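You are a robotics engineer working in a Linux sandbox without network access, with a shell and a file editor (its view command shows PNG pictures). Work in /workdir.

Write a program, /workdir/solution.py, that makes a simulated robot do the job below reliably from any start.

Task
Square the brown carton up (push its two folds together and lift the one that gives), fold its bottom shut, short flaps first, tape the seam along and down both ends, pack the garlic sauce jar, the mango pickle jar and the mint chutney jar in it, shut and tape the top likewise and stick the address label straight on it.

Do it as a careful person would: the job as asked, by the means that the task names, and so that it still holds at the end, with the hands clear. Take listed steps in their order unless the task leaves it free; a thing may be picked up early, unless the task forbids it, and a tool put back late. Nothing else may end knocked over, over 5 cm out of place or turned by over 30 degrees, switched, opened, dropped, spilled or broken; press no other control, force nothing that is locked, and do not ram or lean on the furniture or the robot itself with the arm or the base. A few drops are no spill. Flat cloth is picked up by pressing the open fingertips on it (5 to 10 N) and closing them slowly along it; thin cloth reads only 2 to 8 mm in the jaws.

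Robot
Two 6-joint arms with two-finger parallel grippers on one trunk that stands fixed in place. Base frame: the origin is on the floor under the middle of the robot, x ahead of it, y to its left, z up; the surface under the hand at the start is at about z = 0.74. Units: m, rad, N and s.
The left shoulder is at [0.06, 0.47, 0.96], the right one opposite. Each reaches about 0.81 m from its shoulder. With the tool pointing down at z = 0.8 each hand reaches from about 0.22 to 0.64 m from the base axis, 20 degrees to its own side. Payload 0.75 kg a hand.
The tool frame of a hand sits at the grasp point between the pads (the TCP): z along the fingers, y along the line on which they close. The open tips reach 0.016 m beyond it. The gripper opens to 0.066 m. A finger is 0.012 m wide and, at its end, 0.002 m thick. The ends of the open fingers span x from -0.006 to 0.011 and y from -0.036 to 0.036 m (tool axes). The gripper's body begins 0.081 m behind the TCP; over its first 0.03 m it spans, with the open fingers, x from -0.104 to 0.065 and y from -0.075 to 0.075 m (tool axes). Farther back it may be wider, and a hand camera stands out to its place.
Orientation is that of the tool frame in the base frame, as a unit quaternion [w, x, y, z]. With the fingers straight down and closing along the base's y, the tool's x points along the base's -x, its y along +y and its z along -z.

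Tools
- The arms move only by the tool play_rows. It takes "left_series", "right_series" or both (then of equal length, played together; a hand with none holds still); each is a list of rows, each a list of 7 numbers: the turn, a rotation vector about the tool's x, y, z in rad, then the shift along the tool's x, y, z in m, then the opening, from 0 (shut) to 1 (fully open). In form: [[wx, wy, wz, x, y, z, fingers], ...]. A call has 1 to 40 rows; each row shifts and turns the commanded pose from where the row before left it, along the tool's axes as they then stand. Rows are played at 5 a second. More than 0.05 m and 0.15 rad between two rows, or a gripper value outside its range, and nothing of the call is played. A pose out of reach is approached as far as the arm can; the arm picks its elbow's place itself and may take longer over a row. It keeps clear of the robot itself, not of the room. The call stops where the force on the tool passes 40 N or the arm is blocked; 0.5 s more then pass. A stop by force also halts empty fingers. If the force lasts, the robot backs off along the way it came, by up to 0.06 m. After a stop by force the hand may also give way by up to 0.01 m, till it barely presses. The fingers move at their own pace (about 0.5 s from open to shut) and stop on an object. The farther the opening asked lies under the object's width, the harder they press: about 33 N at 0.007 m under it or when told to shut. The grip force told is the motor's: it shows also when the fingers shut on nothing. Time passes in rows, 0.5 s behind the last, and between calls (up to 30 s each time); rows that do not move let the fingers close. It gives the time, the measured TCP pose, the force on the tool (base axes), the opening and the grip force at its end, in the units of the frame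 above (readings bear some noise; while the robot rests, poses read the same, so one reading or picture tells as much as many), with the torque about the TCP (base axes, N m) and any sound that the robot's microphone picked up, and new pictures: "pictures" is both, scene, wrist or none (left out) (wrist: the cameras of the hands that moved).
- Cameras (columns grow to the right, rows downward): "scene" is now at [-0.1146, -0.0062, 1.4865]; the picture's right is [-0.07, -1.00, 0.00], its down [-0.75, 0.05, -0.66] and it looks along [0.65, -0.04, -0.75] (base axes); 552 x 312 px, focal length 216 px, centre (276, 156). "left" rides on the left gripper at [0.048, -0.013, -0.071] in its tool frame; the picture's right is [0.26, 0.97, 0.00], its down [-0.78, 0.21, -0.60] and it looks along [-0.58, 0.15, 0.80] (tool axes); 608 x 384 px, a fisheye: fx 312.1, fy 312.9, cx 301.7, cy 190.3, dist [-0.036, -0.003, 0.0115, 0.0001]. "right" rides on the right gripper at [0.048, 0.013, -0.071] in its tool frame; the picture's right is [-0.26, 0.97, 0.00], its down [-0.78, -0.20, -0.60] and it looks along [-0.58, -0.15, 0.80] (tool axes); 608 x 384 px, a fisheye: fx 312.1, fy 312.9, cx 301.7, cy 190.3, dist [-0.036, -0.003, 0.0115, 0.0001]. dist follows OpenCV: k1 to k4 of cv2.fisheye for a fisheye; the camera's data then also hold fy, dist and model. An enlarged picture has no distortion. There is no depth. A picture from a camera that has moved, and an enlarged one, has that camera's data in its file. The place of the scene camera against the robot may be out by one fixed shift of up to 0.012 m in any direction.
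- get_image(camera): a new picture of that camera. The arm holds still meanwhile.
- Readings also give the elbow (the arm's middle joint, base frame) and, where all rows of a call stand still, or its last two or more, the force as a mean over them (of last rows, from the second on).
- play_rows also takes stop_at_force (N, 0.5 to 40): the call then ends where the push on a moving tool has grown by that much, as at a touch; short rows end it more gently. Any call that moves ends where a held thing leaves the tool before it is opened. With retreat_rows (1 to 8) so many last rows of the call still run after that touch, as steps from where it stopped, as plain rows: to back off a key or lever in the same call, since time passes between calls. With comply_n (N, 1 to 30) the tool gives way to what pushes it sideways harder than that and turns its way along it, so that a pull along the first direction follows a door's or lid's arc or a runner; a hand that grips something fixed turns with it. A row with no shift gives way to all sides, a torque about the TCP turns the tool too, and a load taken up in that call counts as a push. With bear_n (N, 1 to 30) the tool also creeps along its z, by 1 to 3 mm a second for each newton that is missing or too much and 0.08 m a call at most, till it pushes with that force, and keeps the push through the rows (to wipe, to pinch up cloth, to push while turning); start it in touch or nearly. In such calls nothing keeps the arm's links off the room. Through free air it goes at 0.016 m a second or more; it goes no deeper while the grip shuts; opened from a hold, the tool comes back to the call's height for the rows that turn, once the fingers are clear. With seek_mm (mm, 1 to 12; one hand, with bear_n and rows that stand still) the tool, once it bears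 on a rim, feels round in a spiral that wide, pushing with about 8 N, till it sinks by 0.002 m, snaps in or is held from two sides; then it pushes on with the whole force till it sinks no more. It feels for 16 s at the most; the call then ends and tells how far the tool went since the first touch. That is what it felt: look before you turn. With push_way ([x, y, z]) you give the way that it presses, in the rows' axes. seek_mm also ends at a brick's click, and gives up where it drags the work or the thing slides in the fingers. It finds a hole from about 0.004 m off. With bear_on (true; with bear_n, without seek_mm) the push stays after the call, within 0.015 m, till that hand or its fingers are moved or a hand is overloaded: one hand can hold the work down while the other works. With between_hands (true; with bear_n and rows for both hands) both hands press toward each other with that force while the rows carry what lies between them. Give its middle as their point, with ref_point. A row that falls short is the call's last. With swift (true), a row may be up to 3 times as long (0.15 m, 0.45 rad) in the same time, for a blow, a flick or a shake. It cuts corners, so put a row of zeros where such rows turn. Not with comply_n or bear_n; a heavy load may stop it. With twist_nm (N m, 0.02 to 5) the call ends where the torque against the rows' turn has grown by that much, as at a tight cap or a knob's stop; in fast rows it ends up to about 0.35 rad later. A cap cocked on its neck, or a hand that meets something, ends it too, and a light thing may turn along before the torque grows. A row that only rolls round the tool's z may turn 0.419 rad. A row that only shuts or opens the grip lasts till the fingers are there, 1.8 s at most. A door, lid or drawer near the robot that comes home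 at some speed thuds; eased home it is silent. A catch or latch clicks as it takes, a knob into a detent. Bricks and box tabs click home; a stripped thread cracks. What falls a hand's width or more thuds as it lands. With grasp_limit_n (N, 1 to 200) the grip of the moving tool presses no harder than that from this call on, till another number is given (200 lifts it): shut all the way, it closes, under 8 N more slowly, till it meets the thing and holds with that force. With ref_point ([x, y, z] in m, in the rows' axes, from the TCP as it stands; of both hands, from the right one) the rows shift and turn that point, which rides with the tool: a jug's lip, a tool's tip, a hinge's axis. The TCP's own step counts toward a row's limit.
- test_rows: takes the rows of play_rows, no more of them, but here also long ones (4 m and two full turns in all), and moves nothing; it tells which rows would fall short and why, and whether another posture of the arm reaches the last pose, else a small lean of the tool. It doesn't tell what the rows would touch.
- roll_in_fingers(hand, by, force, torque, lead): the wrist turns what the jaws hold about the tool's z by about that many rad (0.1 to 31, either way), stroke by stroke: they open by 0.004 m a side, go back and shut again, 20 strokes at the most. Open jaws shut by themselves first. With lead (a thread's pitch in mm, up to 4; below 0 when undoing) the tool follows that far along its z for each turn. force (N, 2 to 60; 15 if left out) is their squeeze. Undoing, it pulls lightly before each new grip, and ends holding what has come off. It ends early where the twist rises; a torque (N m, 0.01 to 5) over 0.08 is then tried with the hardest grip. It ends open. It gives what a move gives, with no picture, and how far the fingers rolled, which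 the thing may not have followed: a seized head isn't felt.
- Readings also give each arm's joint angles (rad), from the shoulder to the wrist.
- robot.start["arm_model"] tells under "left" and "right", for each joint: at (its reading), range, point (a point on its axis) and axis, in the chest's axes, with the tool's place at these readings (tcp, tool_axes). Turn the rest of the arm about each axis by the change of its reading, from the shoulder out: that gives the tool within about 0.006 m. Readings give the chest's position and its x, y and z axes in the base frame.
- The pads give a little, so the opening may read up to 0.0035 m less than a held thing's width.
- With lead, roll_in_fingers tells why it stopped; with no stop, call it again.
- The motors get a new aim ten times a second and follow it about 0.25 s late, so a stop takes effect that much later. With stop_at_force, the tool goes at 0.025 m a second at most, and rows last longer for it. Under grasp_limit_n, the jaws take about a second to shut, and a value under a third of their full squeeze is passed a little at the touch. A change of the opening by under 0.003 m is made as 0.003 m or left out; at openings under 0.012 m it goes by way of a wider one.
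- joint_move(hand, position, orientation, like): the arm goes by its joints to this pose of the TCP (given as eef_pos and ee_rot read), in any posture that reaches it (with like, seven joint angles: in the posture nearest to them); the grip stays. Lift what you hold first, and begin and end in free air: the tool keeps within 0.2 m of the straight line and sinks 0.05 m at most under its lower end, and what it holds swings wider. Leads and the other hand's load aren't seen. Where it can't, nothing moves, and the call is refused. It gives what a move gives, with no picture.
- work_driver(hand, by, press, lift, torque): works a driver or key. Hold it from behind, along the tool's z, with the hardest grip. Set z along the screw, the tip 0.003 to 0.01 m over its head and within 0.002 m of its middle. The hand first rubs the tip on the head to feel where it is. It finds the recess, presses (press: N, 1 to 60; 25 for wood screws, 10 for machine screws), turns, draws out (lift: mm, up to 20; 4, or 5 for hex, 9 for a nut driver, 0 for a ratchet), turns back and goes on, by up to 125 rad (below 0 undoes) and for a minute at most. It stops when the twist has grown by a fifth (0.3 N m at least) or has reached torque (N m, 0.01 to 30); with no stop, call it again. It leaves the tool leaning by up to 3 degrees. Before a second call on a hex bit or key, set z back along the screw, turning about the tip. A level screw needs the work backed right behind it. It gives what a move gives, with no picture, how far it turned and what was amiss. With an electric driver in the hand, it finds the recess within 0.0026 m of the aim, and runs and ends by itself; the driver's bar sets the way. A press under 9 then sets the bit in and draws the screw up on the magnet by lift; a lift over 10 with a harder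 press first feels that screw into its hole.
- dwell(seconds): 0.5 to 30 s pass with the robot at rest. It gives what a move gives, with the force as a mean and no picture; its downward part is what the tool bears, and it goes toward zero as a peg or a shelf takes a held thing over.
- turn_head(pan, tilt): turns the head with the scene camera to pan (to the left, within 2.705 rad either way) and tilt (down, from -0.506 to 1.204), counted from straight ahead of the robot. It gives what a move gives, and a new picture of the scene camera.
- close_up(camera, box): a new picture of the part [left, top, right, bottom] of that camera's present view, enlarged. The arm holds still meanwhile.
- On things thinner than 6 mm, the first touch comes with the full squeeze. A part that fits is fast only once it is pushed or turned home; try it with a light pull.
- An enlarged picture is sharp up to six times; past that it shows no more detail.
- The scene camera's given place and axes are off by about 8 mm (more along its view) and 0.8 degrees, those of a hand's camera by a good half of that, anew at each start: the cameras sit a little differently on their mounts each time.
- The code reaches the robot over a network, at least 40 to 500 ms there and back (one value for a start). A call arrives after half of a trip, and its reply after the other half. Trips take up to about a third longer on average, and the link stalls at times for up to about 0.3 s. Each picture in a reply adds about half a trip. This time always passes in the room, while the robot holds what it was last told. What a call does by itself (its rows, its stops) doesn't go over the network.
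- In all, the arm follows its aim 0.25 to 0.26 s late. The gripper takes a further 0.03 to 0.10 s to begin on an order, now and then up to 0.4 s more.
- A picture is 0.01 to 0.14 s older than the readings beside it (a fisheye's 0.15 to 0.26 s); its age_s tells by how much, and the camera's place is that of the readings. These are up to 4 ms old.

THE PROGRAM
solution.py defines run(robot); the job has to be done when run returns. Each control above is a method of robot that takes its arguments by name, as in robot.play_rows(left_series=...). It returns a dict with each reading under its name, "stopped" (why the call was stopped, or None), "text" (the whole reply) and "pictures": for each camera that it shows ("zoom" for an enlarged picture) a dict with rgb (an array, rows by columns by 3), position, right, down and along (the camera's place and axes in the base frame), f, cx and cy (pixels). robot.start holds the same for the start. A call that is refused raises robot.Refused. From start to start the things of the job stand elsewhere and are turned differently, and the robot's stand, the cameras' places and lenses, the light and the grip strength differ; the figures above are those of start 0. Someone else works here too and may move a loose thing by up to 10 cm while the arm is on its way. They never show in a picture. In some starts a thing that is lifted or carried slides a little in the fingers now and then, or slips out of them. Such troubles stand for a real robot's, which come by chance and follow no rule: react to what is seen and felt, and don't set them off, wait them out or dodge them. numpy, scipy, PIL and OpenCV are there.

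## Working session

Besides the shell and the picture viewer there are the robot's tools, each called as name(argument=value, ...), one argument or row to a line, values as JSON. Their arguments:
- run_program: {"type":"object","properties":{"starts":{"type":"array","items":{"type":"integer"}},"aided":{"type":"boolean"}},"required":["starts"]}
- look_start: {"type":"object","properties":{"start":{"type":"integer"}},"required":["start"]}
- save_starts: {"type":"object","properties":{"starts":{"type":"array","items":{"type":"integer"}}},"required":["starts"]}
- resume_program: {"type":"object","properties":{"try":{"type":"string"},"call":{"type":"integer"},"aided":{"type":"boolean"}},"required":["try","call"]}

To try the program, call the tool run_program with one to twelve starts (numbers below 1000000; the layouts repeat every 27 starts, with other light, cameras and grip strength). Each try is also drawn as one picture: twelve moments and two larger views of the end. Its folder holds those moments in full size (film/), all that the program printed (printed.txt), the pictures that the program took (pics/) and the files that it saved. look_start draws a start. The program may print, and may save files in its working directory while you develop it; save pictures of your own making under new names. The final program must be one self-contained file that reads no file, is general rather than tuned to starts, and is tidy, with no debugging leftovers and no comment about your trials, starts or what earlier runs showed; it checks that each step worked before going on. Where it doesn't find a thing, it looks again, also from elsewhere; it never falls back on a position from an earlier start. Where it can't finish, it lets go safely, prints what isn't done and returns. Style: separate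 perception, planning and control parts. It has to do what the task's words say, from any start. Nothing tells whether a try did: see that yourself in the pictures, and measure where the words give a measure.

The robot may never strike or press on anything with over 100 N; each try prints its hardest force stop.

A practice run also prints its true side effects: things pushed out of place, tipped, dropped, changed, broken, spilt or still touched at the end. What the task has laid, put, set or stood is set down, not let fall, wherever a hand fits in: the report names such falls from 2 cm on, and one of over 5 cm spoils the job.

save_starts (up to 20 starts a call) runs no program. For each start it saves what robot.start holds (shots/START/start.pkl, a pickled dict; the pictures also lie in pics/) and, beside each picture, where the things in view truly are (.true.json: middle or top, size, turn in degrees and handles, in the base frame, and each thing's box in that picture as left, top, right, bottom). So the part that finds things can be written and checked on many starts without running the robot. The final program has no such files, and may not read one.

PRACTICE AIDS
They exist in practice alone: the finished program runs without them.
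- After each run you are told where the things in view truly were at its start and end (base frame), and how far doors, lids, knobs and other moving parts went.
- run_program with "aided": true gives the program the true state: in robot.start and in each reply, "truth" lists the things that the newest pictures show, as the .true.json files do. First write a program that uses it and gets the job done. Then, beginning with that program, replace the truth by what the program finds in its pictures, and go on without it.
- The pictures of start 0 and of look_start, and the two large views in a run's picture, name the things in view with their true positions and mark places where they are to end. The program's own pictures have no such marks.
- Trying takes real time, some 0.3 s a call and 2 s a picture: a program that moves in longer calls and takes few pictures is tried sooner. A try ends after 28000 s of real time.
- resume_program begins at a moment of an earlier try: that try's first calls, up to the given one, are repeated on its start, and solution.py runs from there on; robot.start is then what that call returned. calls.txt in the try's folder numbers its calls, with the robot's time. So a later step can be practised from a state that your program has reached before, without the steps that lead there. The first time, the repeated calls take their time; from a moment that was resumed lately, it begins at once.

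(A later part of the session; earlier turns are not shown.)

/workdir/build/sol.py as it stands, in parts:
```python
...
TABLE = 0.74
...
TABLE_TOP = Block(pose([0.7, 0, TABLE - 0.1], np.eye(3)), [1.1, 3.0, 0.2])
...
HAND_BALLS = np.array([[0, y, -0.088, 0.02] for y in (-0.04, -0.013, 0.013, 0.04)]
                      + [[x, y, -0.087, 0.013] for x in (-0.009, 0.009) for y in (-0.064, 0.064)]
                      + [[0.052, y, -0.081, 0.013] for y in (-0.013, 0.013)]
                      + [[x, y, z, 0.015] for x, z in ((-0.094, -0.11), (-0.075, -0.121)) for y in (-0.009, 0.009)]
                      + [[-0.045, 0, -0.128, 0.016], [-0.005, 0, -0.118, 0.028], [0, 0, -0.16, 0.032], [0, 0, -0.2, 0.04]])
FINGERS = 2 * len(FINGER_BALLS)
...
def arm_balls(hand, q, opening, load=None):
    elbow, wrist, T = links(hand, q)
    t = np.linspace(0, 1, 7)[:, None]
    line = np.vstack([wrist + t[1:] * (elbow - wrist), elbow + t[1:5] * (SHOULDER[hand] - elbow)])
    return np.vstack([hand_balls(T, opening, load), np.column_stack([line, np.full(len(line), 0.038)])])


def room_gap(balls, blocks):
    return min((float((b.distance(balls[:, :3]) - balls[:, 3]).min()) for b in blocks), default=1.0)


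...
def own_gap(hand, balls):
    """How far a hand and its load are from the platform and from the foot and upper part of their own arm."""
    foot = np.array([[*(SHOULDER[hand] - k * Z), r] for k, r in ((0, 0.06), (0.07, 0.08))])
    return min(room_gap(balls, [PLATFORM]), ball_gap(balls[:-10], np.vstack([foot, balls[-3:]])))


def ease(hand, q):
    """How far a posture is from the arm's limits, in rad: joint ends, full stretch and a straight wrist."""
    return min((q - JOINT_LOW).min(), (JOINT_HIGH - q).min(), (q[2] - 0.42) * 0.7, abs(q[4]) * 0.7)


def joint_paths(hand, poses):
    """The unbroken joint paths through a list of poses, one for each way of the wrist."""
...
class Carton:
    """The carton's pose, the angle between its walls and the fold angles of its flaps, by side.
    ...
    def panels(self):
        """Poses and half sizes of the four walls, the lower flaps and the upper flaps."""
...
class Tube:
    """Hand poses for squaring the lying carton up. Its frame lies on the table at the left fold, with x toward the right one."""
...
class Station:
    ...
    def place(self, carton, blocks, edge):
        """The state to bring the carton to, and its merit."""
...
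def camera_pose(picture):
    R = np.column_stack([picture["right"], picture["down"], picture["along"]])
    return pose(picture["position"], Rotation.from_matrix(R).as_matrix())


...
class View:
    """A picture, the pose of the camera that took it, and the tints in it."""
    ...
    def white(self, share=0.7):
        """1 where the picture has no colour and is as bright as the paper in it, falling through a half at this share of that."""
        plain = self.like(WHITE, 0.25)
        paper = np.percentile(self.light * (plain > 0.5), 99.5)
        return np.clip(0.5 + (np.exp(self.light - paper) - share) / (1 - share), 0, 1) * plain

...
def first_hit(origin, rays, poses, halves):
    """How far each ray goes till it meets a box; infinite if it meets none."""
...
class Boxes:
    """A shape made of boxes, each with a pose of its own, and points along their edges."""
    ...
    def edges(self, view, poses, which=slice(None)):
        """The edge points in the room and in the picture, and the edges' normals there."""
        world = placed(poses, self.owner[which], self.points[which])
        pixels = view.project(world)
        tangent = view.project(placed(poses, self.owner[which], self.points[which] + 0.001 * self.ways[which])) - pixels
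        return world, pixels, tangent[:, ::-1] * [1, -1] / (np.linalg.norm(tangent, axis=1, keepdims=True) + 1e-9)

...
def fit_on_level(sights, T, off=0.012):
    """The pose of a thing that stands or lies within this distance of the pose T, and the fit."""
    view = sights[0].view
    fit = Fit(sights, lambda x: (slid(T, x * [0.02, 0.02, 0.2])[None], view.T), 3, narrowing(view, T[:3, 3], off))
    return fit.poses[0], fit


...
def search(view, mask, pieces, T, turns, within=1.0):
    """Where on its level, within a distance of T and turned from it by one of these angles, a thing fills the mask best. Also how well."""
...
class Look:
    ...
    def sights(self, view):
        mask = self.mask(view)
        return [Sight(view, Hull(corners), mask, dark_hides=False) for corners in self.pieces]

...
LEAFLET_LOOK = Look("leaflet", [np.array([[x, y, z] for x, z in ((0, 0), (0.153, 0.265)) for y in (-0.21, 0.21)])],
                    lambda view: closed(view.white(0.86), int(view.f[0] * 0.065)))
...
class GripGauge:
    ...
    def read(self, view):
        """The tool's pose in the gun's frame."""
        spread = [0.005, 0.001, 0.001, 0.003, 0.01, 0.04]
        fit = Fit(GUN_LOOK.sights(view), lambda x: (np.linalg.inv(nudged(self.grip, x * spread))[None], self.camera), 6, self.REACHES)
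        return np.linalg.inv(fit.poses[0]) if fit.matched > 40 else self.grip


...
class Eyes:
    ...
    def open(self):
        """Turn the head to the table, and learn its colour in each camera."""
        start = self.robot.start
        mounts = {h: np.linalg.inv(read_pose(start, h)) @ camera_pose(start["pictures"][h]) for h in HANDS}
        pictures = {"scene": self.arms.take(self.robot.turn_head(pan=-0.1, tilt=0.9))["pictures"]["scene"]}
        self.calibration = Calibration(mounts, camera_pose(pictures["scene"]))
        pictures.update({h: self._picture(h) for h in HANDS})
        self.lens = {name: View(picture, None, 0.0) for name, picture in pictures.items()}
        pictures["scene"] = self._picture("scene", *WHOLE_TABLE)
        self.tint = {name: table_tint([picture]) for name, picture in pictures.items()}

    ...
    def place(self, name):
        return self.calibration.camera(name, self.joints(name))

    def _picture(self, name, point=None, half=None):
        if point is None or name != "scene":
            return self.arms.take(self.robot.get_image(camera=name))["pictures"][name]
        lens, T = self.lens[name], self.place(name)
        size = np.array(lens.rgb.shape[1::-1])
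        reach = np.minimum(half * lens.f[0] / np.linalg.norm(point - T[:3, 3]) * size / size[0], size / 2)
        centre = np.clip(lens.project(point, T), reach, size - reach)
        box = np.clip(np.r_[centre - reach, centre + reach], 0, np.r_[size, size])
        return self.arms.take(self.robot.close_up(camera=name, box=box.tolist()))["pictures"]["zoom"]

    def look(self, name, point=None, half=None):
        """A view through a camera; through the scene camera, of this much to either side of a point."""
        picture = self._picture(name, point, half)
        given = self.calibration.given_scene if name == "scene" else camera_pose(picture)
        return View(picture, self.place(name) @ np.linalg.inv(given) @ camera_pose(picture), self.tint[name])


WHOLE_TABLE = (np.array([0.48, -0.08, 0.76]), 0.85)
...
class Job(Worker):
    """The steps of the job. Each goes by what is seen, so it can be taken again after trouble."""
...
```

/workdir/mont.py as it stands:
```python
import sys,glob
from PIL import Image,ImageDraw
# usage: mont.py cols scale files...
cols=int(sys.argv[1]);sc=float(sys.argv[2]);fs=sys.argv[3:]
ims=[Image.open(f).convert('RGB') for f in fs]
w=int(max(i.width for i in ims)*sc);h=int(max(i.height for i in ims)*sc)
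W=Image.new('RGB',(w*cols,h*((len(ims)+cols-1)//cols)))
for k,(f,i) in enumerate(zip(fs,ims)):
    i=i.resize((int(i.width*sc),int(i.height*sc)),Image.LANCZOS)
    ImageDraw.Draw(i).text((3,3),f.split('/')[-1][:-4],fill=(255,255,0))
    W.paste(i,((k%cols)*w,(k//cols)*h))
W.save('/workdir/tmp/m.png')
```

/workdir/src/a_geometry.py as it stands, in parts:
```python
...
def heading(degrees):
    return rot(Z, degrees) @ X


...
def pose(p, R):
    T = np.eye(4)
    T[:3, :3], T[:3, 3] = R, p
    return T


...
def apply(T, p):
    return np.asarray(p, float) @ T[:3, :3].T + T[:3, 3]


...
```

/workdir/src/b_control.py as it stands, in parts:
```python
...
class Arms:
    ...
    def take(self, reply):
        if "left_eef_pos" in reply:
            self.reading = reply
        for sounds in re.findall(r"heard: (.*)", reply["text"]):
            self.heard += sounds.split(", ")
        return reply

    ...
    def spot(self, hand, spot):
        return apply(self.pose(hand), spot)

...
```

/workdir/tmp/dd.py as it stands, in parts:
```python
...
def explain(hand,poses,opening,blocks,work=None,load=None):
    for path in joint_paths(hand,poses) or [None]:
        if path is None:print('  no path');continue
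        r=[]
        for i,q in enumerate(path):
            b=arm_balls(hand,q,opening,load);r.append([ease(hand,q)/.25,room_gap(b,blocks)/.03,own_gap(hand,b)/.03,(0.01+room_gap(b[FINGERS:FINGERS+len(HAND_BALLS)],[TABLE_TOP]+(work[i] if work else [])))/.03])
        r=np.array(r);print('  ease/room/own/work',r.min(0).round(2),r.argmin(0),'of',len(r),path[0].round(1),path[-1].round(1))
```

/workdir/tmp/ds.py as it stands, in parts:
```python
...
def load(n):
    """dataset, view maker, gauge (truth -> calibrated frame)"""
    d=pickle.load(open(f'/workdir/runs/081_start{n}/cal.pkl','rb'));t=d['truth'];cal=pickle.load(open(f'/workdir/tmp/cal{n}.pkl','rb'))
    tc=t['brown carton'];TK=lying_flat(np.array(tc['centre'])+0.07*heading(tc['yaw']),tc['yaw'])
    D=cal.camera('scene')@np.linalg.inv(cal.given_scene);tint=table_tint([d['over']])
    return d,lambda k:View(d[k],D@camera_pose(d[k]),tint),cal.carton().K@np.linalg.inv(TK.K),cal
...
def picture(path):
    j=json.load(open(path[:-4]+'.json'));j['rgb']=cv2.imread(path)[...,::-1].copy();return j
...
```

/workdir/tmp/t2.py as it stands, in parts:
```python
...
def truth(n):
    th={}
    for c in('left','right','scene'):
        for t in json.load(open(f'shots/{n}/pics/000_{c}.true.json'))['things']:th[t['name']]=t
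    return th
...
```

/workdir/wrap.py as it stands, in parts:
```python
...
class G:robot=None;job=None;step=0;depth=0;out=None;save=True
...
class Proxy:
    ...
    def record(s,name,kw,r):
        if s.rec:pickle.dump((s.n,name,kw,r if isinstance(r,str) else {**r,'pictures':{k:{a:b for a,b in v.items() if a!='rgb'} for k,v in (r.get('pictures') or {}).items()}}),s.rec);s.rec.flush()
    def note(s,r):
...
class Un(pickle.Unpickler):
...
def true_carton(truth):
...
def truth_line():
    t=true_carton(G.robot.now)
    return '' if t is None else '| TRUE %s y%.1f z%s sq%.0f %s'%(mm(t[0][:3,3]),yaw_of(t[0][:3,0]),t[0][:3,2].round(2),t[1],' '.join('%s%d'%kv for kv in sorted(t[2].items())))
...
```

```bash
cd /workdir; cut -c1-200 runs/082_start219/log.txt | grep -v "find_jar\|find_gun\|withdraw" | head -42; python3 mont.py 2 0.7 runs/082_start217/pics/0{08,09,10}_zoom.png runs/082_start217/pics/004_scene.png
```

```text
   2     2 == looking the table over
  16     6 find_carton (478 -144 744) y-96.7 sq0 lies up[0, 0, 0, 0] lo[0, 0, 0, 0]  
  32    40 add left not found 
  41    63 add left not found 
  76   138 find_carton (479 -123 744) y-97.4 sq0 lies up[0, 0, 0, 0] lo[0, 0, 0, 0]  
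  76   138 look_round zero L[-0.8 -0.1  0.5  0.5  0.8 -2.3] R[ 0.7  0.2 -0.5  0.7 -1.1  3.7] looks 15 [9s]
  76   138 == squaring the carton up
  76   138 > bring SQUARING
  76   138   place [(470 -95 744) y-77.0 sq0 lies up[0, 0, 0, 0] lo[0, 0, 0, 0] 0.3146] 
  76   138   > carry (470 -95 744) y-77.0 sq0 lies up[0, 0, 0, 0] lo[0, 0, 0, 0]
  76   138     > start r:0:1.00
  86   160     find_carton (474 -114 744) y-96.4 sq0 lies up[0, 0, 0, 0] lo[0, 0, 0, 0]  
  86   160   place [(470 -95 744) y-77.0 sq0 lies up[0, 0, 0, 0] lo[0, 0, 0, 0] 0.3146] 
  86   160   > carry (470 -95 744) y-77.0 sq0 lies up[0, 0, 0, 0] lo[0, 0, 0, 0]
  86   160     > start r:0:1.00
  91   170       settle right FAILED miss (1 -2 -1) 
  98   180     find_carton (473 -98 744) y-79.3 sq0 lies up[0, 0, 0, 0] lo[0, 0, 0, 0]  
  98   180 > start l::0.22 r::0.36
 108   195 touch_folds slack (-4 0 -1) 
 116   203 lift_fold (26, 0.046) 
 135   248 find_carton (474 -162 813) y-79.9 sq83 lies up[0, 0, 0, 0] lo[0, 0, 0, 0] | TRUE (474 -171 813) y-79.4 z[0.98 0.18 0.  ] sq82  
 135   248 == folding the bottom shut
 135   248 > bring FOLDING
 135   248   place [(375 -60 861) y-92.0 sq83 lies up[0, 0, 0, 0] lo[0, 0, 0, 0] 0.1541] [23s]
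 135   248   > carry (375 -60 861) y-92.0 sq83 lies up[0, 0, 0, 0] lo[0, 0, 0, 0]
 135   248     > start r:(6,45,1,0.0):0.51
 139   283     grasp right carton gap 0.0025 miss (-1 -0 -2) 
 145   295     find_carton (384 -60 861) y-92.9 sq97 stands up[7, -1, -4, 2] lo[0, 0, 0, 0] | TRUE (376 -67 860) y-92.8 z[-0.   -0.01 -1.  ] sq82  
 145   295 > fold_shorts
 145   295   > start l:(-1,15):0.48 r:(-1,15):0.48
 152   314 find_carton (383 -60 861) y-91.1 sq93 stands up[7, 47, -5, 45] lo[0, 0, 0, 0] | TRUE (375 -66 860) y-91.0 z[-0.   -0.01 -1.  ] sq87 lb43 rb43 
 152   314 > bring FOLDING
 152   314 > hook_longs
 152   314   > start l:(1,33):0.30 r:(1,33):0.30
 157   326     settle left FAILED miss (1 -0 -0) 
 167   340   insist {'left': 0.012, 'right': 0.016} 
 170   349 find_carton (389 -64 861) y-109.0 sq90 stands up[23, 76, 19, 84] lo[0, 0, 0, 0] | TRUE (382 -70 861) y-108.6 z[-0. -0. -1.] sq90 bb19 fb19 rb81 
 170   349 > fold_longs
 170   349   > start l:(1,35,15):0.97 r:(1,35,15):0.97
 175   361   STOPPED stopped in row 10 (left hand): the force on the tool passed its limit at 40 N (the readings are from after the stop); the commanded pose is now the measured one
 177   362 PRINT Trouble in folding the bottom shut: stopped in row 10 (left hand): the force on the tool passed its limit at 40 N (the readings are from after the stop)
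 177   362 > recover
```

View /workdir/tmp/m.png

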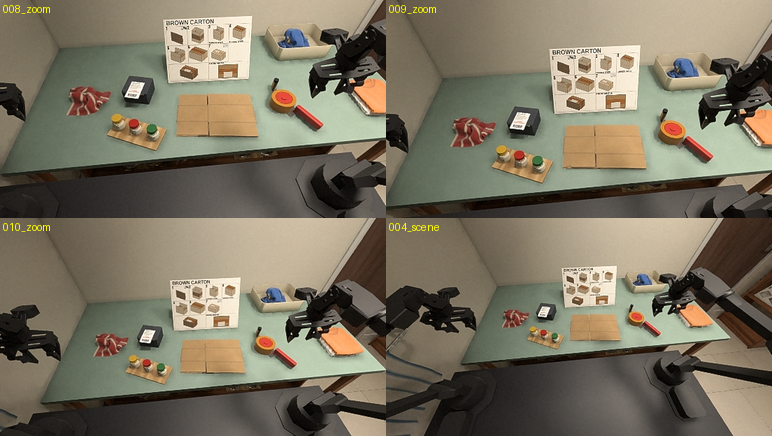

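```bash
cd /workdir; cat > rp.py <<'E'
"""Offline access to recorded runs."""
import sys,os,glob,pickle
sys.path.insert(0,'/workdir')
import wrap
from wrap import *
G.save=False
def folder(r,n):return '/workdir/runs/%03d_start%d'%(r,n)
def records(d):
    out={}
    with open(d+'/replies.pkl','rb') as f:
        while True:
            try:n,name,kw,r=pickle.load(f)
            except EOFError:return out
            out[n]=(name,kw,r)
def with_rgb(d,n,r):
    if isinstance(r,str):return r
    return {**r,'pictures':{k:{**v,'rgb':cv2.imread('%s/pics/%03d_%s.png'%(d,n,k))[...,::-1].copy()} for k,v in r['pictures'].items()}}
class Replay:
    """Gives the recorded pictures in order; a motion gives the last reading before the next picture."""
    class Refused(Exception):pass
    def __init__(s,d,n=0):s.d=d;s.R=records(d);s.n=n;s.start=with_rgb(d,0,s.R[0][2]) if n==0 else {}
    def __getattr__(s,name):
        def call(**kw):
            seen=('get_image','close_up','turn_head')
            nxt=min([k for k in s.R if k>s.n and s.R[k][0] in seen],default=None)
            if nxt is None:raise Stop
            if name in seen:
                while s.R[nxt][0]!=name or s.R[nxt][1].get('camera')!=kw.get('camera'):nxt=min(k for k in s.R if k>nxt)
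                s.n=nxt;G.robot.n=nxt;return with_rgb(s.d,nxt,s.R[nxt][2])
            k=max(k for k in s.R if k<nxt and not isinstance(s.R[k][2],str) and 'left_eef_pos' in s.R[k][2])
            return {**s.R[k][2],'stopped':None,'text':''}
        return call
def state(d,n,out=None):
    G.out=out or sys.stdout;G.robot=Proxy(Replay(d,n),n)
    if n==0:G.job=Job(G.robot)
    else:G.job,G.step,G.robot.n,G.robot.truth=Un(open('%s/st/%d.pkl'%(d,n),'rb')).load()
    return G.job
def view_at(job,d,n,R=None):
    """The view of call n under the job's calibration."""
    R=R or records(d);r=with_rgb(d,n,R[n][2]);name=R[n][1].get('camera','scene');p=list(r['pictures'].values())[0];e=job.eyes
    k=max(k for k in R if k<=n and not isinstance(R[k][2],str) and 'left_eef_pos' in R[k][2]);job.arms.reading=R[k][2]
    given=e.calibration.given_scene if name=='scene' else camera_pose(p)
    return View(p,e.place(name)@np.linalg.inv(given)@camera_pose(p),e.tint[name])
def show(ims,cols,name='/workdir/tmp/m.png',scale=1):
    ims=[np.dstack([np.uint8(np.clip(i,0,1)*255)]*3) if i.ndim==2 else i for i in ims];ims=[cv2.resize(i,None,fx=scale,fy=scale,interpolation=cv2.INTER_AREA) for i in ims]
    H=max(i.shape[0] for i in ims);W=max(i.shape[1] for i in ims);ims=[np.pad(i,((0,H-i.shape[0]),(0,W-i.shape[1]),(0,0))) for i in ims];ims+=[ims[0]*0]*(-len(ims)%cols)
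    cv2.imwrite(name,np.vstack([np.hstack(ims[i:i+cols]) for i in range(0,len(ims),cols)])[...,::-1])
def draw(v,c,col=(0,255,255)):
    poses,halves=c.panels();B=Boxes(halves,0.004);W,px,_=B.edges(v,poses);d=W-v.T[:3,3];n=np.linalg.norm(d,axis=1);im=v.rgb.copy()
    for x,y in px[first_hit(v.T[:3,3],d/n[:,None],poses,halves)>n-0.001].round().astype(int):
        if 0<=x<im.shape[1] and 0<=y<im.shape[0]:im[y,x]=col
    return im
def explain(hand,poses,opening,blocks,work=None,load=None):
    for path in joint_paths(hand,poses) or [None]:
        if path is None:print('  no path');continue
        r=[]
        for i,q in enumerate(path):
            b=arm_balls(hand,q,opening,load);r.append([ease(hand,q)/.25,room_gap(b,blocks)/.03,own_gap(hand,b)/.03,(0.01+room_gap(b[FINGERS:FINGERS+len(HAND_BALLS)],[TABLE_TOP]+(work[i] if work else [])))/.03])
        r=np.array(r);print('  ease/room/own/work',r.min(0).round(2),r.argmin(0),'of',len(r),path[0].round(1),path[-1].round(1))
E
cat > tmp/r1.py <<'E'
import sys;sys.path.insert(0,'/workdir')
from rp import *
ims=[]
for n in(217,216,219,221):
    d=folder(82,n);j=state(d,0);j.eyes.open();v=j.eyes.look('scene',*WHOLE_TABLE);print(n,j.eyes.tint,v.rgb.shape)
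    b=v.light>np.percentile(v.light,98);print(np.percentile(v.tint[b],[10,50,90],axis=0).T,np.exp(np.percentile(v.light,[50,90,99,99.9])))
    if n==217:
        m=LEAFLET_LOOK.mask(v);U,sc=search(v,m,LEAFLET_LOOK.pieces,pose([0.7,-0.1,TABLE],np.eye(3)),np.linspace(-35,35,11),0.25);print(U[:3,3],sc);U,f=fit_on_level(LEAFLET_LOOK.sights(v),U);print(U[:3,3],f.share,G.robot.truth['carton leaflet']);ims+=[v.white(0.86),m]
show(ims,2,scale=0.6)
E
python3 tmp/r1.py
```

```text
217 {'scene': array([-0.0828,  0.147 ], dtype=float32), 'left': array([-0.0589,  0.174 ], dtype=float32), 'right': array([-0.0493,  0.1523], dtype=float32)} (312, 552, 3)
[[ 0.1198  0.1317  0.1403]
 [-0.0642 -0.0547 -0.0454]] [117.6164 195.8215 240.8325 247.551 ]
[ 0.6576 -0.1856  0.74  ] 0.8273082971572876Traceback (most recent call last):
  File "/workdir/tmp/r1.py", line 8, in <module>
    m=LEAFLET_LOOK.mask(v);U,sc=search(v,m,LEAFLET_LOOK.pieces,pose([0.7,-0.1,TABLE],np.eye(3)),np.linspace(-35,35,11),0.25);print(U[:3,3],sc);U,f=fit_on_level(LEAFLET_LOOK.sights(v),U);print(U[:3,3],f.share,G.robot.truth['carton leaflet']);ims+=[v.white(0.86),m]
                                                                                                                                                                                                                ~~~~~~~~~~~~~^^^^^^^^^^^^^^^^^^
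KeyError: 'carton leaflet'
```

View /workdir/tmp/m.png

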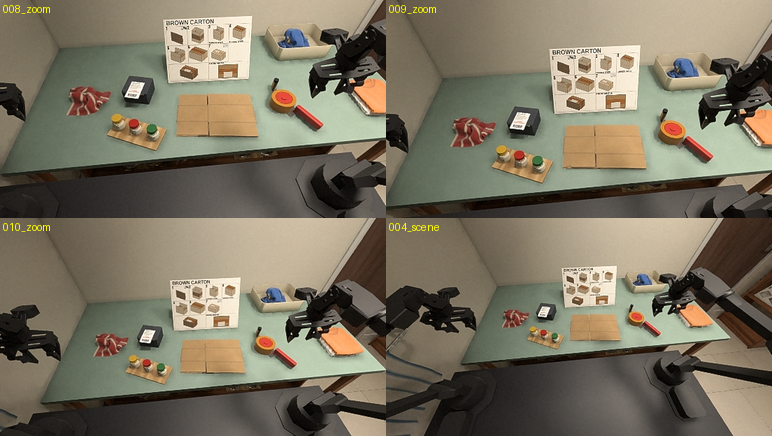

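```bash
cd /workdir; sed -i "s/,G.robot.truth\['carton leaflet'\]//" tmp/r1.py; python3 tmp/r1.py
```

```text
217 {'scene': array([-0.0828,  0.147 ], dtype=float32), 'left': array([-0.0589,  0.174 ], dtype=float32), 'right': array([-0.0493,  0.1523], dtype=float32)} (312, 552, 3)
[[ 0.1198  0.1317  0.1403]
 [-0.0642 -0.0547 -0.0454]] [117.6164 195.8215 240.8325 247.551 ]
[ 0.6576 -0.1856  0.74  ] 0.8273082971572876
[ 0.6496 -0.1698  0.74  ] 0.4732510288065844[ WARN:0@0.868] global loadsave.cpp:275 findDecoder imread_('/workdir/runs/082_start216/pics/004_scene.png'): can't open/read file: check file path/integrity
Traceback (most recent call last):
  File "/workdir/tmp/r1.py", line 5, in <module>
    d=folder(82,n);j=state(d,0);j.eyes.open();v=j.eyes.look('scene',*WHOLE_TABLE);print(n,j.eyes.tint,v.rgb.shape)
                                ~~~~~~~~~~~^^
  File "/workdir/build/sol.py", line 1559, in open
    pictures = {"scene": self.arms.take(self.robot.turn_head(pan=-0.1, tilt=0.9))["pictures"]["scene"]}
                                        ~~~~~~~~~~~~~~~~~~~~^^^^^^^^^^^^^^^^^^^^
  File "/workdir/wrap.py", line 24, in call
    try:r=getattr(s.r,name)(**kw)
          ~~~~~~~~~~~~~~~~~^^^^^^
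  File "/workdir/rp.py", line 29, in call
    s.n=nxt;G.robot.n=nxt;return with_rgb(s.d,nxt,s.R[nxt][2])
                                 ~~~~~~~~^^^^^^^^^^^^^^^^^^^^^
  File "/workdir/rp.py", line 17, in with_rgb
    return {**r,'pictures':{k:{**v,'rgb':cv2.imread('%s/pics/%03d_%s.png'%(d,n,k))[...,::-1].copy()} for k,v in r['pictures'].items()}}
                                         ~~~~~~~~~~~~~~~~~~~~~~~~~~~~~~~~~~~~~~~~~^^^^^^^^^^
TypeError: 'NoneType' object is not subscriptable
```

```bash
cd /workdir; for n in 216 219 221; do ls runs/082_start$n/pics | grep png | wc -l; ls runs/082_start$n/pics | grep png | head -12| tr '\n' ' '; ls runs/082_start$n/pics | grep -v "png\|json"; done; grep -c "close_up\|get_image" runs/082_start216/calls.txt; du -sh runs/082_start216
```

```text
75
000_left.png 000_right.png 000_scene.png 005_scene.png 006_left.png 007_right.png 008_zoom.png 009_zoom.png 010_zoom.png 011_zoom.png 012_zoom.png 013_zoom.png 99
000_left.png 000_right.png 000_scene.png 005_scene.png 006_left.png 007_right.png 008_zoom.png 009_zoom.png 010_zoom.png 011_zoom.png 012_zoom.png 013_zoom.png 79
000_left.png 000_right.png 000_scene.png 005_scene.png 006_left.png 007_right.png 008_zoom.png 009_zoom.png 010_zoom.png 011_zoom.png 012_zoom.png 013_zoom.png 71
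26M	runs/082_start216
```

```bash
cd /workdir; head -8 runs/082_start216/calls.txt; tail -1 runs/082_start216/calls.txt; python3 - <<'E'
from rp import *
R=records(folder(82,216));print([(k,R[k][0]) for k in range(9)],max(R))
print([k for k in R if not isinstance(R[k][2],str) and R[k][2]['pictures']][:40])
print(sorted({int(f[:3]) for f in os.listdir(folder(82,216)+'/pics')})[:40])
print(R[4][2]['text'][-300:]);print(R[8][2]['text'][-300:])
E
```

```text
1 0.8 s joint_move
2 1.8 s joint_move
3 5.3 s play_rows
4 6.7 s turn_head
5 7.0 s get_image
6 7.5 s get_image
7 7.8 s close_up
8 8.2 s close_up
281 505.8 s close_up
[(0, 'start'), (1, 'joint_move'), (2, 'joint_move'), (3, 'play_rows'), (4, 'turn_head'), (5, 'get_image'), (6, 'get_image'), (7, 'close_up'), (8, 'close_up')] 281
[0, 4, 5, 6, 7, 8, 9, 10, 11, 12, 13, 14, 15, 16, 17, 20, 23, 26, 29, 32, 35, 38, 41, 45, 48, 51, 54, 57, 60, 63, 66, 68, 69, 70, 71, 72, 73, 74, 75, 76]
[0, 5, 6, 7, 8, 9, 10, 11, 12, 13, 14, 15, 16, 17, 19, 23, 27, 31, 35, 39, 43, 47, 51, 56, 61, 65, 69, 73, 77, 81, 85, 88, 89, 90, 91, 92, 93, 94, 95, 96]
5, -0.03]
right_finger_gap: 0.0659
right_grasp_force: 0.0
right_joint angles: [0.311, -0.646, 0.0, 2.079, -0.058, 1.545, 0.309]
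right_elbow: [-0.0671, -0.5109, 1.235]
chest position: [-0.0001, -0.0, 0.96]
chest axes: [[1.0, 0.0, 0.0], [0.0, 1.0, 0.0], [0.0, 0.0, 1.0]]
head pan, tilt: [-0.099, 0.899]
1.37 times; it has an f, cx and cy of its own
```

```bash
cd /workdir; python3 - <<'E'
s=open('rp.py').read()
s=s.replace("def records(d):","@functools.cache\ndef numbers(d):\n    R=records(d);return dict(zip([k for k in R if not isinstance(R[k][2],str) and R[k][2]['pictures']][::-1],sorted({int(f.split('_')[0]) for f in os.listdir(d+'/pics')})[::-1]))\n@functools.cache\ndef records(d):")
s=s.replace("%(d,n,k))[...","%(d,numbers(d)[n],k))[...")
open('rp.py','w').write(s)
E
python3 tmp/r1.py
```

```text
217 {'scene': array([-0.0828,  0.147 ], dtype=float32), 'left': array([-0.0589,  0.174 ], dtype=float32), 'right': array([-0.0493,  0.1523], dtype=float32)} (312, 552, 3)
[[ 0.1198  0.1317  0.1403]
 [-0.0642 -0.0547 -0.0454]] [117.6164 195.8215 240.8325 247.551 ]
[ 0.6576 -0.1856  0.74  ] 0.8273082971572876
[ 0.6496 -0.1698  0.74  ] 0.4732510288065844
216 {'scene': array([-0.1609,  0.0717], dtype=float32), 'left': array([-0.0981,  0.1377], dtype=float32), 'right': array([-0.1014,  0.1098], dtype=float32)} (312, 552, 3)
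[[ 0.125   0.1358  0.1449]
 [-0.0651 -0.0551 -0.0431]] [112.7877 200.6254 229.961  236.1604]
219 {'scene': array([-0.1066,  0.0862], dtype=float32), 'left': array([-0.1109,  0.0808], dtype=float32), 'right': array([-0.107 ,  0.0589], dtype=float32)} (312, 552, 3)
[[ 0.1181  0.1252  0.1316]
 [-0.0649 -0.0574 -0.049 ]] [142.1506 207.9419 248.0591 251.9987]
221 {'scene': array([-0.1097,  0.1716], dtype=float32), 'left': array([-0.0524,  0.2099], dtype=float32), 'right': array([-0.044 ,  0.1792], dtype=float32)} (312, 552, 3)
[[ 0.1245  0.1386  0.1457]
 [-0.0714 -0.0561 -0.0465]] [124.0669 201.6005 240.945  249.4282]
```

View /workdir/tmp/m.png

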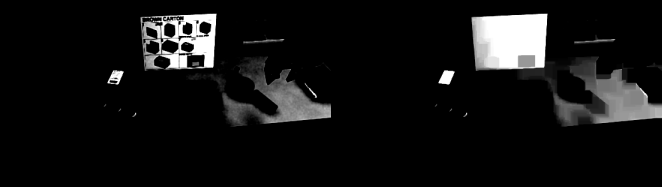

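```bash
cd /workdir; cat > tmp/r2.py <<'E'
import sys;sys.path.insert(0,'/workdir')
from rp import *
r,n,st,a,b=map(int,sys.argv[1:6]);d=folder(r,n);j=state(d,st);R=records(d);c=j.table.carton;tube=Tube(c,0,0.08);Ti=np.linalg.inv(tube.T)
for k in range(a,b):
    x=R[k][2]
    if 'left_eef_pos' not in x:continue
    j.arms.reading=x;L={t['name'][13:]:t for t in x['truth'] if t['name'].startswith('brown carton')};t=true_carton(x['truth'])
    s=''
    if t:
        C=Carton(t[0],square=t[1]);s='sq %.1f rise %.1f'%(t[1],np.degrees(np.arcsin(-t[0][2,0])))
        e=HINGE_SHORT/2*heading(-t[1]);s+=' folds %s %s'%tuple(mm(apply(Ti,apply(t[0],p))) for p in(e-X*HINGE_LONG/2*1,-e+X*HINGE_LONG/2*1)) if 0 else ' folds %s %s'%tuple(mm(apply(Ti,apply(t[0],p))[[0,2]]) for p in(-e-X*HINGE_LONG/2,e+X*HINGE_LONG/2))
    else:s='sq %s'%[v['now'] for k2,v in L.items() if k2.endswith('wall')][:1]
    print(k,*[h[0]+mm(apply(Ti,j.arms.spot(h,Tube.TIPS[h]))) for h in HANDS],s)
E
python3 tmp/r2.py 82 221 135 141 175; python3 tmp/r2.py 82 219 98 106 133
```

```text
142 l(-13 -14 25) r(361 -18 22) sq 2.0 rise 0.7 folds (1 6) (351 7)
143 l(-12 -17 4) r(362 -19 1) sq 2.0 rise 0.7 folds (1 6) (351 7)
144 l(-12 -17 4) r(364 -21 20) sq 2.0 rise 0.7 folds (1 6) (351 7)
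145 l(-13 -17 4) r(360 -20 9) sq 2.0 rise 0.7 folds (1 6) (351 7)
146 l(-13 -17 6) r(360 -19 9) sq 2.0 rise 0.7 folds (1 6) (351 7)
147 l(15 -11 4) r(361 -19 9) sq 2.0 rise 0.7 folds (13 6) (363 7)
148 l(14 -9 5) r(361 -19 9) sq 2.0 rise 0.7 folds (13 6) (363 7)
149 l(12 -6 5) r(356 -17 10) sq 2.0 rise 0.7 folds (8 6) (358 7)
150 l(8 -1 5) r(352 -17 11) sq 2.0 rise 0.2 folds (5 5) (355 9)
151 l(6 1 5) r(351 -15 14) sq 2.1 rise 0.2 folds (3 6) (353 10)
152 l(3 3 5) r(348 -14 18) sq 5.5 rise 0.8 folds (0 6) (350 15)
153 l(1 5 5) r(345 -14 21) sq 7.0 rise 0.8 folds (-2 6) (347 19)
154 l(-2 7 5) r(340 -11 29) sq 10.3 rise 0.7 folds (-5 6) (343 27)
155 l(-4 10 5) r(337 -10 41) sq 14.9 rise 0.6 folds (-6 6) (339 38)
156 l(-4 9 5) r(332 -9 55) sq 21.0 rise 0.6 folds (-6 5) (334 52)
157 l(-5 9 4) r(325 -9 69) sq 27.8 rise 0.6 folds (-7 6) (328 67)
158 l(6 1 27) r(322 -16 90) sq 43.7 rise 6.6 folds (4 27) (324 88)
159 l(43 -2 92) r(333 -19 113) sq 67.4 rise 22.2 folds (42 92) (334 112)
160 l(86 -4 121) r(326 -20 136) sq 93.8 rise 30.9 folds (84 119) (328 135)
161 l(123 -6 142) r(296 -17 150) sq 124.6 rise 38.3 folds (122 139) (296 149)
162 l(124 -2 141) r(271 -15 148) sq 135.0 rise 38.8 folds (124 138) (272 146)
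163 l(122 -1 141) r(270 -13 147) sq 135.0 rise 38.8 folds (123 138) (271 145)
164 l(112 -7 119) r(274 -16 149) sq 127.8 rise 31.3 folds (112 116) (275 146)
165 l(98 -5 63) r(285 -15 145) sq 111.3 rise 15.8 folds (98 61) (286 143)
166 l(93 -6 29) r(278 -15 143) sq 105.8 rise 6.3 folds (93 27) (279 142)
167 l(93 -8 20) r(288 -16 144) sq 99.2 rise 3.9 folds (93 18) (289 143)
168 l(93 -7 21) r(304 -15 144) sq 93.3 rise 4.2 folds (94 19) (305 144)
169 l(94 -8 18) r(317 -16 144) sq 87.3 rise 3.5 folds (93 16) (318 143)
170 l(93 -7 19) r(331 -17 141) sq 81.5 rise 3.5 folds (94 16) (332 141)
171 l(93 -7 18) r(349 -18 136) sq 73.5 rise 3.4 folds (94 16) (350 135)
172 l(74 -6 23) r(380 -20 160) sq 72.0 rise 0.2 folds (95 4) (348 137)
173 l(63 -5 179) r(409 -22 229) sq 72.0 rise 0.2 folds (95 4) (348 137)
174 l(-421 -177 326) r(450 -221 325) sq 72.0 rise 0.1 folds (95 4) (348 137)
106 l(-12 31 3) r(362 33 9) sq 2.0 rise 0.5 folds (9 6) (359 8)
107 l(18 33 2) r(363 33 9) sq 2.0 rise 0.5 folds (20 6) (370 8)
108 l(17 32 1) r(363 33 9) sq 2.0 rise 0.5 folds (20 6) (370 8)
109 l(17 34 3) r(361 35 12) sq 2.0 rise 0.2 folds (19 6) (369 9)
110 l(14 36 2) r(359 35 14) sq 2.0 rise -0.3 folds (17 5) (367 12)
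111 l(11 39 1) r(356 37 17) sq 2.0 rise -0.6 folds (15 6) (365 15)
112 l(11 40 2) r(354 38 20) sq 5.1 rise -0.0 folds (13 5) (363 18)
113 l(10 40 1) r(353 40 25) sq 8.7 rise 0.5 folds (13 5) (362 24)
114 l(10 40 1) r(351 42 34) sq 12.5 rise 0.6 folds (13 6) (359 33)
115 l(9 40 2) r(347 44 46) sq 17.6 rise 0.6 folds (12 6) (356 45)
116 l(9 40 2) r(342 44 60) sq 23.6 rise 0.5 folds (12 6) (351 59)
117 l(11 35 19) r(330 35 93) sq 39.6 rise 3.9 folds (15 23) (339 90)
118 l(55 35 85) r(346 34 118) sq 65.4 rise 19.6 folds (59 84) (354 114)
119 l(108 34 114) r(348 33 140) sq 93.6 rise 29.3 folds (112 114) (356 137)
120 l(153 35 136) r(327 34 153) sq 123.7 rise 36.7 folds (157 135) (333 149)
121 l(156 37 139) r(304 36 150) sq 135.0 rise 38.3 folds (161 138) (309 147)
122 l(154 38 134) r(302 34 147) sq 135.0 rise 37.8 folds (158 133) (307 144)
123 l(143 34 114) r(305 34 150) sq 127.0 rise 29.9 folds (147 113) (311 147)
124 l(133 33 60) r(319 34 144) sq 111.3 rise 15.6 folds (138 60) (326 143)
125 l(127 32 23) r(313 35 143) sq 103.7 rise 5.5 folds (132 24) (321 142)
126 l(126 32 14) r(322 34 145) sq 97.4 rise 2.9 folds (132 14) (331 143)
127 l(125 31 13) r(338 34 144) sq 88.5 rise 0.1 folds (133 4) (346 143)
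128 l(127 32 14) r(350 34 144) sq 83.7 rise -0.1 folds (133 4) (358 143)
129 l(127 32 14) r(363 33 142) sq 82.5 rise -0.0 folds (133 4) (361 143)
130 l(126 33 14) r(381 34 137) sq 82.5 rise -0.0 folds (133 4) (361 143)
131 l(107 32 16) r(412 33 162) sq 82.5 rise -0.0 folds (133 4) (361 143)
132 l(96 32 171) r(443 32 230) sq 82.5 rise -0.1 folds (133 3) (361 143)
```

```bash
cd /workdir; python3 tmp/r2.py 82 221 101 105 125;  python3 tmp/r2.py 82 219 98 101 106; python3 tmp/r2.py 82 216 76 80 98
```

```text
105 l(-11 -18 170) r(362 -18 170) sq 2.0 rise 0.8 folds (1 6) (351 6)
107 l(-12 -17 23) r(361 -17 20) sq 2.0 rise 0.7 folds (1 6) (351 7)
108 l(-12 -16 3) r(363 -17 1) sq 2.0 rise 0.7 folds (1 6) (351 7)
109 l(-12 -17 4) r(363 -19 20) sq 2.0 rise 0.7 folds (1 6) (351 7)
110 l(-12 -17 4) r(359 -17 11) sq 2.0 rise 0.7 folds (1 6) (351 7)
111 l(-12 -17 4) r(358 -17 11) sq 2.0 rise 0.7 folds (1 6) (351 7)
112 l(-12 -17 4) r(358 -19 10) sq 2.0 rise 0.7 folds (1 6) (351 7)
113 l(15 -11 4) r(360 -18 10) sq 2.0 rise 0.7 folds (12 6) (362 7)
114 l(15 -10 6) r(360 -18 10) sq 2.0 rise 0.7 folds (11 6) (361 7)
115 l(12 -7 5) r(356 -18 11) sq 2.0 rise 0.7 folds (8 6) (358 7)
116 l(10 -5 5) r(355 -16 13) sq 2.0 rise 0.5 folds (7 6) (356 8)
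117 l(7 -2 5) r(351 -14 15) sq 2.0 rise -0.1 folds (4 6) (353 11)
118 l(4 1 4) r(348 -13 19) sq 2.0 rise -0.4 folds (1 7) (350 14)
119 l(1 3 4) r(345 -11 23) sq 2.0 rise -1.4 folds (-2 5) (347 19)
120 l(-2 6 5) r(342 -10 30) sq 2.0 rise -2.5 folds (-5 6) (344 26)
121 l(-3 6 4) r(340 -8 40) sq 2.0 rise -4.1 folds (-6 6) (343 36)
122 l(-3 6 4) r(339 -7 53) sq 2.0 rise -6.2 folds (-7 6) (340 49)
123 l(-4 6 4) r(336 -6 67) sq 2.0 rise -8.5 folds (-7 6) (338 62)
124 l(12 -9 6) r(359 -17 12) sq 2.0 rise 1.1 folds (9 7) (359 6)
102 l(-12 32 23) r(364 36 24) sq 2.0 rise 0.5 folds (9 6) (359 8)
103 l(-13 31 1) r(364 34 1) sq 2.0 rise 0.5 folds (9 6) (359 8)
104 l(-12 31 2) r(364 34 22) sq 2.0 rise 0.5 folds (9 6) (359 8)
105 l(-12 31 3) r(361 32 9) sq 2.0 rise 0.5 folds (9 6) (359 8)
80 l(-13 -0 170) r(363 0 170) sq 2.0 rise 0.2 folds (-6 5) (344 9)
82 l(-11 1 24) r(362 -1 22) sq 2.0 rise 0.2 folds (-6 5) (344 9)
83 l(-12 2 12) r(363 -0 13) sq 2.0 rise 0.2 folds (-6 5) (344 9)
84 l(-12 1 13) r(362 -2 47) sq 2.0 rise 0.2 folds (-6 5) (344 9)
85 l(-13 1 13) r(357 -2 35) sq 2.0 rise 0.2 folds (-6 5) (344 9)
86 l(-13 1 13) r(355 -4 31) sq 2.0 rise 0.2 folds (-6 5) (344 9)
87 l(-13 1 13) r(359 1 34) sq 2.0 rise 0.2 folds (-6 5) (344 9)
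88 l(-13 1 13) r(359 0 33) sq 2.0 rise 0.2 folds (-6 5) (344 9)
89 l(18 4 13) r(359 1 34) sq 2.0 rise 0.2 folds (13 5) (362 9)
90 l(19 4 13) r(360 2 35) sq 2.0 rise 0.2 folds (13 5) (363 9)
91 l(19 4 13) r(352 2 25) sq 2.0 rise 0.9 folds (13 7) (363 6)
92 l(20 4 14) r(344 4 30) sq 2.0 rise 0.2 folds (13 5) (363 9)
93 l(20 4 14) r(336 5 35) sq 2.0 rise 0.2 folds (13 5) (363 9)
94 l(20 4 14) r(328 5 38) sq 2.0 rise 0.2 folds (13 5) (363 9)
95 l(20 4 14) r(321 5 43) sq 2.0 rise 0.2 folds (14 5) (364 9)
96 l(20 5 15) r(311 3 49) sq 2.0 rise 0.2 folds (14 5) (364 9)
97 l(20 5 15) r(306 1 58) sq 2.0 rise 0.2 folds (14 5) (364 9)
```

```bash
cd /workdir; cat > tmp/r3.py <<'E'
import sys;sys.path.insert(0,'/workdir')
from rp import *
r,n,st,a,b=map(int,sys.argv[1:6]);d=folder(r,n);j=state(d,st);R=records(d);c=j.table.carton;Ti=np.linalg.inv(Lid(c).T)
for k in range(a,b):
    x=R[k][2]
    if 'left_eef_pos' not in x:continue
    j.arms.reading=x;G.robot.now=x['truth']
    print(k,len(R[k][1].get('left_series',[])),*[h[0]+mm(apply(Ti,j.arms.spot(h,[0,0,TIP])))+' F%s'%np.round(x[h+'_wrist_force']).astype(int) for h in HANDS],truth_line())
E
python3 tmp/r3.py 82 219 170 171 180; grep -n "" runs/082_start219/log.txt | sed -n 43,75p | grep -v "find_jar\|find_gun\|withdraw" | cut -c1-190
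```

```text
171 18 l(-2 -89 68) F[-9 13  0] r(2 87 66) F[-14  -8  -1] | TRUE (382 -70 861) y-108.7 z[-0.   -0.01 -1.  ] sq90 bb19 fb19 lb81 rb81
172 0 l(-1 -89 68) F[-8 12  0] r(2 87 66) F[1 1 5] | TRUE (382 -70 861) y-108.8 z[ 0.    0.01 -1.  ] sq90 bb19 fb19 lb81 rb81
173 0 l(-0 -89 68) F[-6 11  1] r(-0 88 67) F[2 1 5] | TRUE (382 -70 861) y-108.8 z[ 0.    0.01 -1.  ] sq90 bb19 fb19 lb81 rb81
175 14 l(5 -44 51) F[ 4 -4  2] r(12 63 56) F[-8 -5 -2] | TRUE (392 -82 861) y-115.9 z[ 0.    0.01 -1.  ] sq90 bb21 fb21 lb82 rb82
176 0 l(5 -44 51) F[-1  2  6] r(12 62 55) F[-8 -6 -2] | TRUE (392 -82 861) y-115.9 z[ 0.    0.01 -1.  ] sq90 bb21 fb21 lb82 rb82
177 0 l(5 -44 51) F[0 1 8] r(13 63 54) F[0 0 5] | TRUE (392 -82 861) y-115.9 z[ 0.    0.01 -1.  ] sq90 bb21 fb21 lb82 rb82
178 1 l(5 -44 51) F[ 1 -2 -2] r(13 63 54) F[0 0 4] | TRUE (392 -82 861) y-115.9 z[ 0.    0.01 -1.  ] sq90 bb21 fb21 lb82 rb82
179 8 l(-12 -49 160) F[-1  0 -9] r(13 63 52) F[-2 -1  4] | TRUE (326 24 861) y-116.4 z[ 0. -0. -1.] sq90 bb18 bt1 fb18 lb80 rb80
49: 187   373   find_carton (345 16 861) y-116.8 sq80 stands up[31, 72, 54, 78] lo[0, 0, 0, 0] | TRUE (325 24 860) y-116.4 z[-0.    0.01 -1.  ] sq90 fb18 lb80 rb80 
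50: 187   373 > fold_longs
51: 187   373   > start l:(1,35,15):0.97 r:(1,35,15):0.97
52: 189   380   carton_is_still NO | TRUE (326 24 861) y-116.3 z[ 0.    0.01 -1.  ] sq90 bb18 bt1 fb18 lb80 rb80 
53: 194   385   find_carton (319 75 861) y-26.0 sq74 stands up[14, 72, 54, 78] lo[0, 0, 0, 0] | TRUE (325 24 860) y-116.4 z[-0.    0.01 -1.  ] sq90 fb18 lb80 rb80 
54: 194   385 PRINT Trouble in folding the bottom shut: the hands find no way round the carton
55: 194   385 > recover
60: 201   385   find_carton (327 30 861) y-117.2 sq89 stands up[17, 66, 19, 84] lo[0, 0, 0, 0] | TRUE (325 24 860) y-116.4 z[-0.    0.01 -1.  ] sq90 fb18 lb80 rb80 
61: 201   385 > bring FOLDING
62: 201   385   place [(375 -60 861) y-92.0 sq89 stands up[17, 66, 19, 84] lo[0, 0, 0, 0] 0.4553] 
63: 201   385   > carry (375 -60 861) y-92.0 sq89 stands up[17, 66, 19, 84] lo[0, 0, 0, 0]
64: 201   385     > start r:(10,-15,1,0.0):0.95
65: 206   402       settle right FAILED miss (-1 1 -2) 
66: 209   404     grasp right carton gap 0.0025 miss (1 -2 2) 
67: 215   413     find_carton (383 -64 861) y-92.9 sq90 stands up[23, 84, 10, 84] lo[0, 0, 0, 0] | TRUE (375 -70 861) y-92.4 z[ 0. -0. -1.] sq90 bb18 fb17 rb80 
68: 215   413 > hook_longs
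69: 215   413   > start l:(1,33):0.42 r:(-1,33):0.42
70: 224   432   insist {'left': 0.011, 'right': 0.011} 
71: 227   442 find_carton (387 -67 861) y-107.2 sq90 stands up[25, 78, 26, 90] lo[0, 0, 0, 0] | TRUE (380 -73 861) y-106.7 z[-0. -0. -1.] sq90 bb21 fb22 rb82 
72: 227   442 > fold_longs
73: 227   442   > start l:(1,35,15):0.97 r:(1,35,15):0.97
74: 231   453   STOPPED stopped in row 11 (left hand): the force on the tool passed its limit at 40 N (the readings are from after the stop); the commanded pose is now the measured one
75: 233   454 PRINT Trouble in folding the bottom shut: stopped in row 11 (left hand): the force on the tool passed its limit at 40 N (the readings are from after the stop)
```

```bash
cd /workdir; grep -v "^NOTE" runs/055_start0/printed.txt | tail -16 | cut -c1-170; grep -v "^NOTE" runs/073_start0/printed.txt | sed -n 4,22p | cut -c1-170
```

```text
6 sq=89.3 bb=30.6 bt=1.2 fb=14.9 lb=84 rb=89.4 C[0.351, -0.071, 0.861] y-94 t90 l e[3 3 8] F[ 10 -10  -2] r e[-1  1 10] F[-12  -5   4]
7 sq=89.2 bb=23.4 fb=14.9 lb=81 rb=84 C[0.35, -0.071, 0.861] y-94 t90 l e[0 4 3] F[  8 -11  -4] r e[-3  0  8] F[-2  0 -8]
8 sq=89.2 bb=23.2 fb=14.4 lb=80.9 rb=83.9 C[0.347, -0.072, 0.861] y-93 t90 l e[1 4 3] F[-1 -1 -8] r e[-4  0  6] F[-2  0 -7]
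K [ 0.4187 -0.0765  0.8613] yaw -92.9 z [-0.0011 -0.     -1.    ] n 11 res 0.0042
right [((1, 45, 15), 1.0), ((1, 45, 15), 1.0), ((1, 35, 15), 0.9), ((1, 35, 15), 0.9)]
left [((1, 45, 15), 1.0), ((1, 45, 15), 1.0), ((1, 35, 15), 0.9), ((1, 35, 15), 0.9)]
1 sq=89.2 bb=23 fb=14.4 lb=80.8 rb=83.9 C[0.347, -0.072, 0.862] y-93 t90 l e[1 2 2] F[-11  13  -2] r e[-1  0  3] F[21 11  0]
2 sq=89.8 bb=24.7 fb=22.1 ft=1.1 lb=82.1 rb=83.1 C[0.347, -0.079, 0.861] y-95 t90 l e[-13  -6   9] F[-16  12   3] r e[11 -9 10] F[24  8  3]
3 sq=89.9 bb=37.2 fb=36.8 ft=1.5 lb=85.2 rb=85.2 C[0.345, -0.077, 0.861] y-96 t90 l e[-11  -7  11] F[-12   5   6] r e[ 8 -5 12] F[16  6  2]
4 sq=89.5 bb=56 bt=1.2 fb=54 lb=87.3 rb=87.5 C[0.347, -0.075, 0.861] y-96 t90 l e[-6 -5 12] F[-2 -5  9] r e[ 5 -2 13] F[14  6  2]
5 sq=89.4 bb=68.4 fb=73.2 lb=88.7 rb=88.4 C[0.346, -0.075, 0.861] y-96 t90 l e[-3 -4  9] F[-4  1  6] r e[ 3  1 15] F[17 10  4]
6 sq=87.2 bb=90 fb=86.1 lb=89.7 rb=89.7 C[0.347, -0.072, 0.861] y-96 t90 l e[-1 -3 11] F[ 2 -6  9] r e[2 1 8] F[ 3  1 11]
7 sq=87.4 bb=46.9 bt=1.2 fb=44.7 lb=88.4 rb=88.5 C[0.348, -0.071, 0.861] y-96 t90 l e[3 3 3] F[ 0  1 -8] r e[ 0 -3  0] F[-17 -10  -4]
home sq=87.4 bb=46.9 fb=44.7 rb=88.5 C[0.348, -0.071, 0.861] y-96 t90 l e[-3  4 -2] F[ 8 -4  6] r e[ 0  0 -2] F[8 4 5]
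K [ 0.419  -0.0817  0.8613] yaw -95.9 z [ 0.001  -0.0005 -1.    ] n 6 res 0.0041
saved longs t 216.4
carton moved by [-2. -3. -2.] yaw -1.0 turn 1.0
    sq=87.6  C[0.45, -0.059, 0.792] y-89 t90
shorts [(None, 0.49), (None, 0.49)]
carton moved by [1. 0. 2.] yaw -0.2 turn 0.3
    sq=87.6 bb=90 lb=89.7 lt=46.4 rb=89.7 rt=45.3 C[0.45, -0.059, 0.792] y-89 t90
hooks [((1, 33), 0.09), ((-1, 33), 0.09)]
1 sq=87.6 bb=90 lb=89.7 lt=55.2 rb=89.7 rt=56.8 C[0.45, -0.059, 0.792] y-89 t90 l e[ 0 -2  3] F[ 2 -3  6] r e[2 1 1] F[5 1 7]
2 sq=87.6 fb=90.1 lb=89.7 lt=90.7 rb=89.7 rt=104.5 C[0.45, -0.059, 0.792] y-89 t90 l e[ 0 -4  9] F[ 2 -5  7] r e[3 1 6] F[ 4 -1 10]
3 sq=87.6 bb=90 bt=9.6 ft=6.8 lb=89.7 lt=94.4 rb=89.7 rt=99.7 C[0.451, -0.059, 0.792] y-89 t90 l e[-2 -3  6] F[-8  9  3] r e[4 2 8] F[17  6 -1]
4 sq=87.6 bb=90 bt=15.8 ft=12.8 lb=89.7 lt=93.4 rb=89.7 rt=98.1 C[0.45, -0.065, 0.792] y-90 t90 l e[-11  -7   9] F[-16   9  11] r e[13 -2 11] F[22  7 -4]
5 sq=87.6 bb=90 bt=34.3 ft=30.5 lb=89.7 lt=94.1 rb=89.7 rt=95.1 C[0.448, -0.076, 0.792] y-97 t90 l e[-18 -11  11] F[-19   5  12] r e[16 -4 13] F[17  3 -2]
{'left': 0.01345214855957556, 'right': 0.016711587668282325}
insist sq=87.6 bb=90 bt=49 ft=38.3 lb=89.7 lt=94.2 rb=89.7 rt=97.2 C[0.445, -0.088, 0.792] y-108 t90 l e[-8 -8 11] F[ 4 -6  0] r e[17 -5 12] F[19  2  0]
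carton moved by [-3. -5. -0.] yaw -19.2 turn 19.2
    sq=87.6 bt=19 fb=90 ft=14.5 lb=89.7 lt=86.9 rb=89.7 rt=87.4 C[0.444, -0.088, 0.792] y-108 t90
longs [((1, 35, 15), 0.97), ((1, 35, 15), 0.97)]
down sq=87.7 bb=90 bt=90 fb=90 ft=87.9 lb=89.7 lt=89.7 rt=89.7 C[0.444, -0.089, 0.792] y-109 t90 l e[ 3 -2  7] F[ 0 -2  8] r e[ 5  3 10] F[5 4 9]
carton moved by [ 0. -0. -0.] yaw -0.3 turn 0.9
    sq=87.7 bt=44.2 ft=42.8 rt=88.3 C[0.444, -0.089, 0.792] y-109 t90
```

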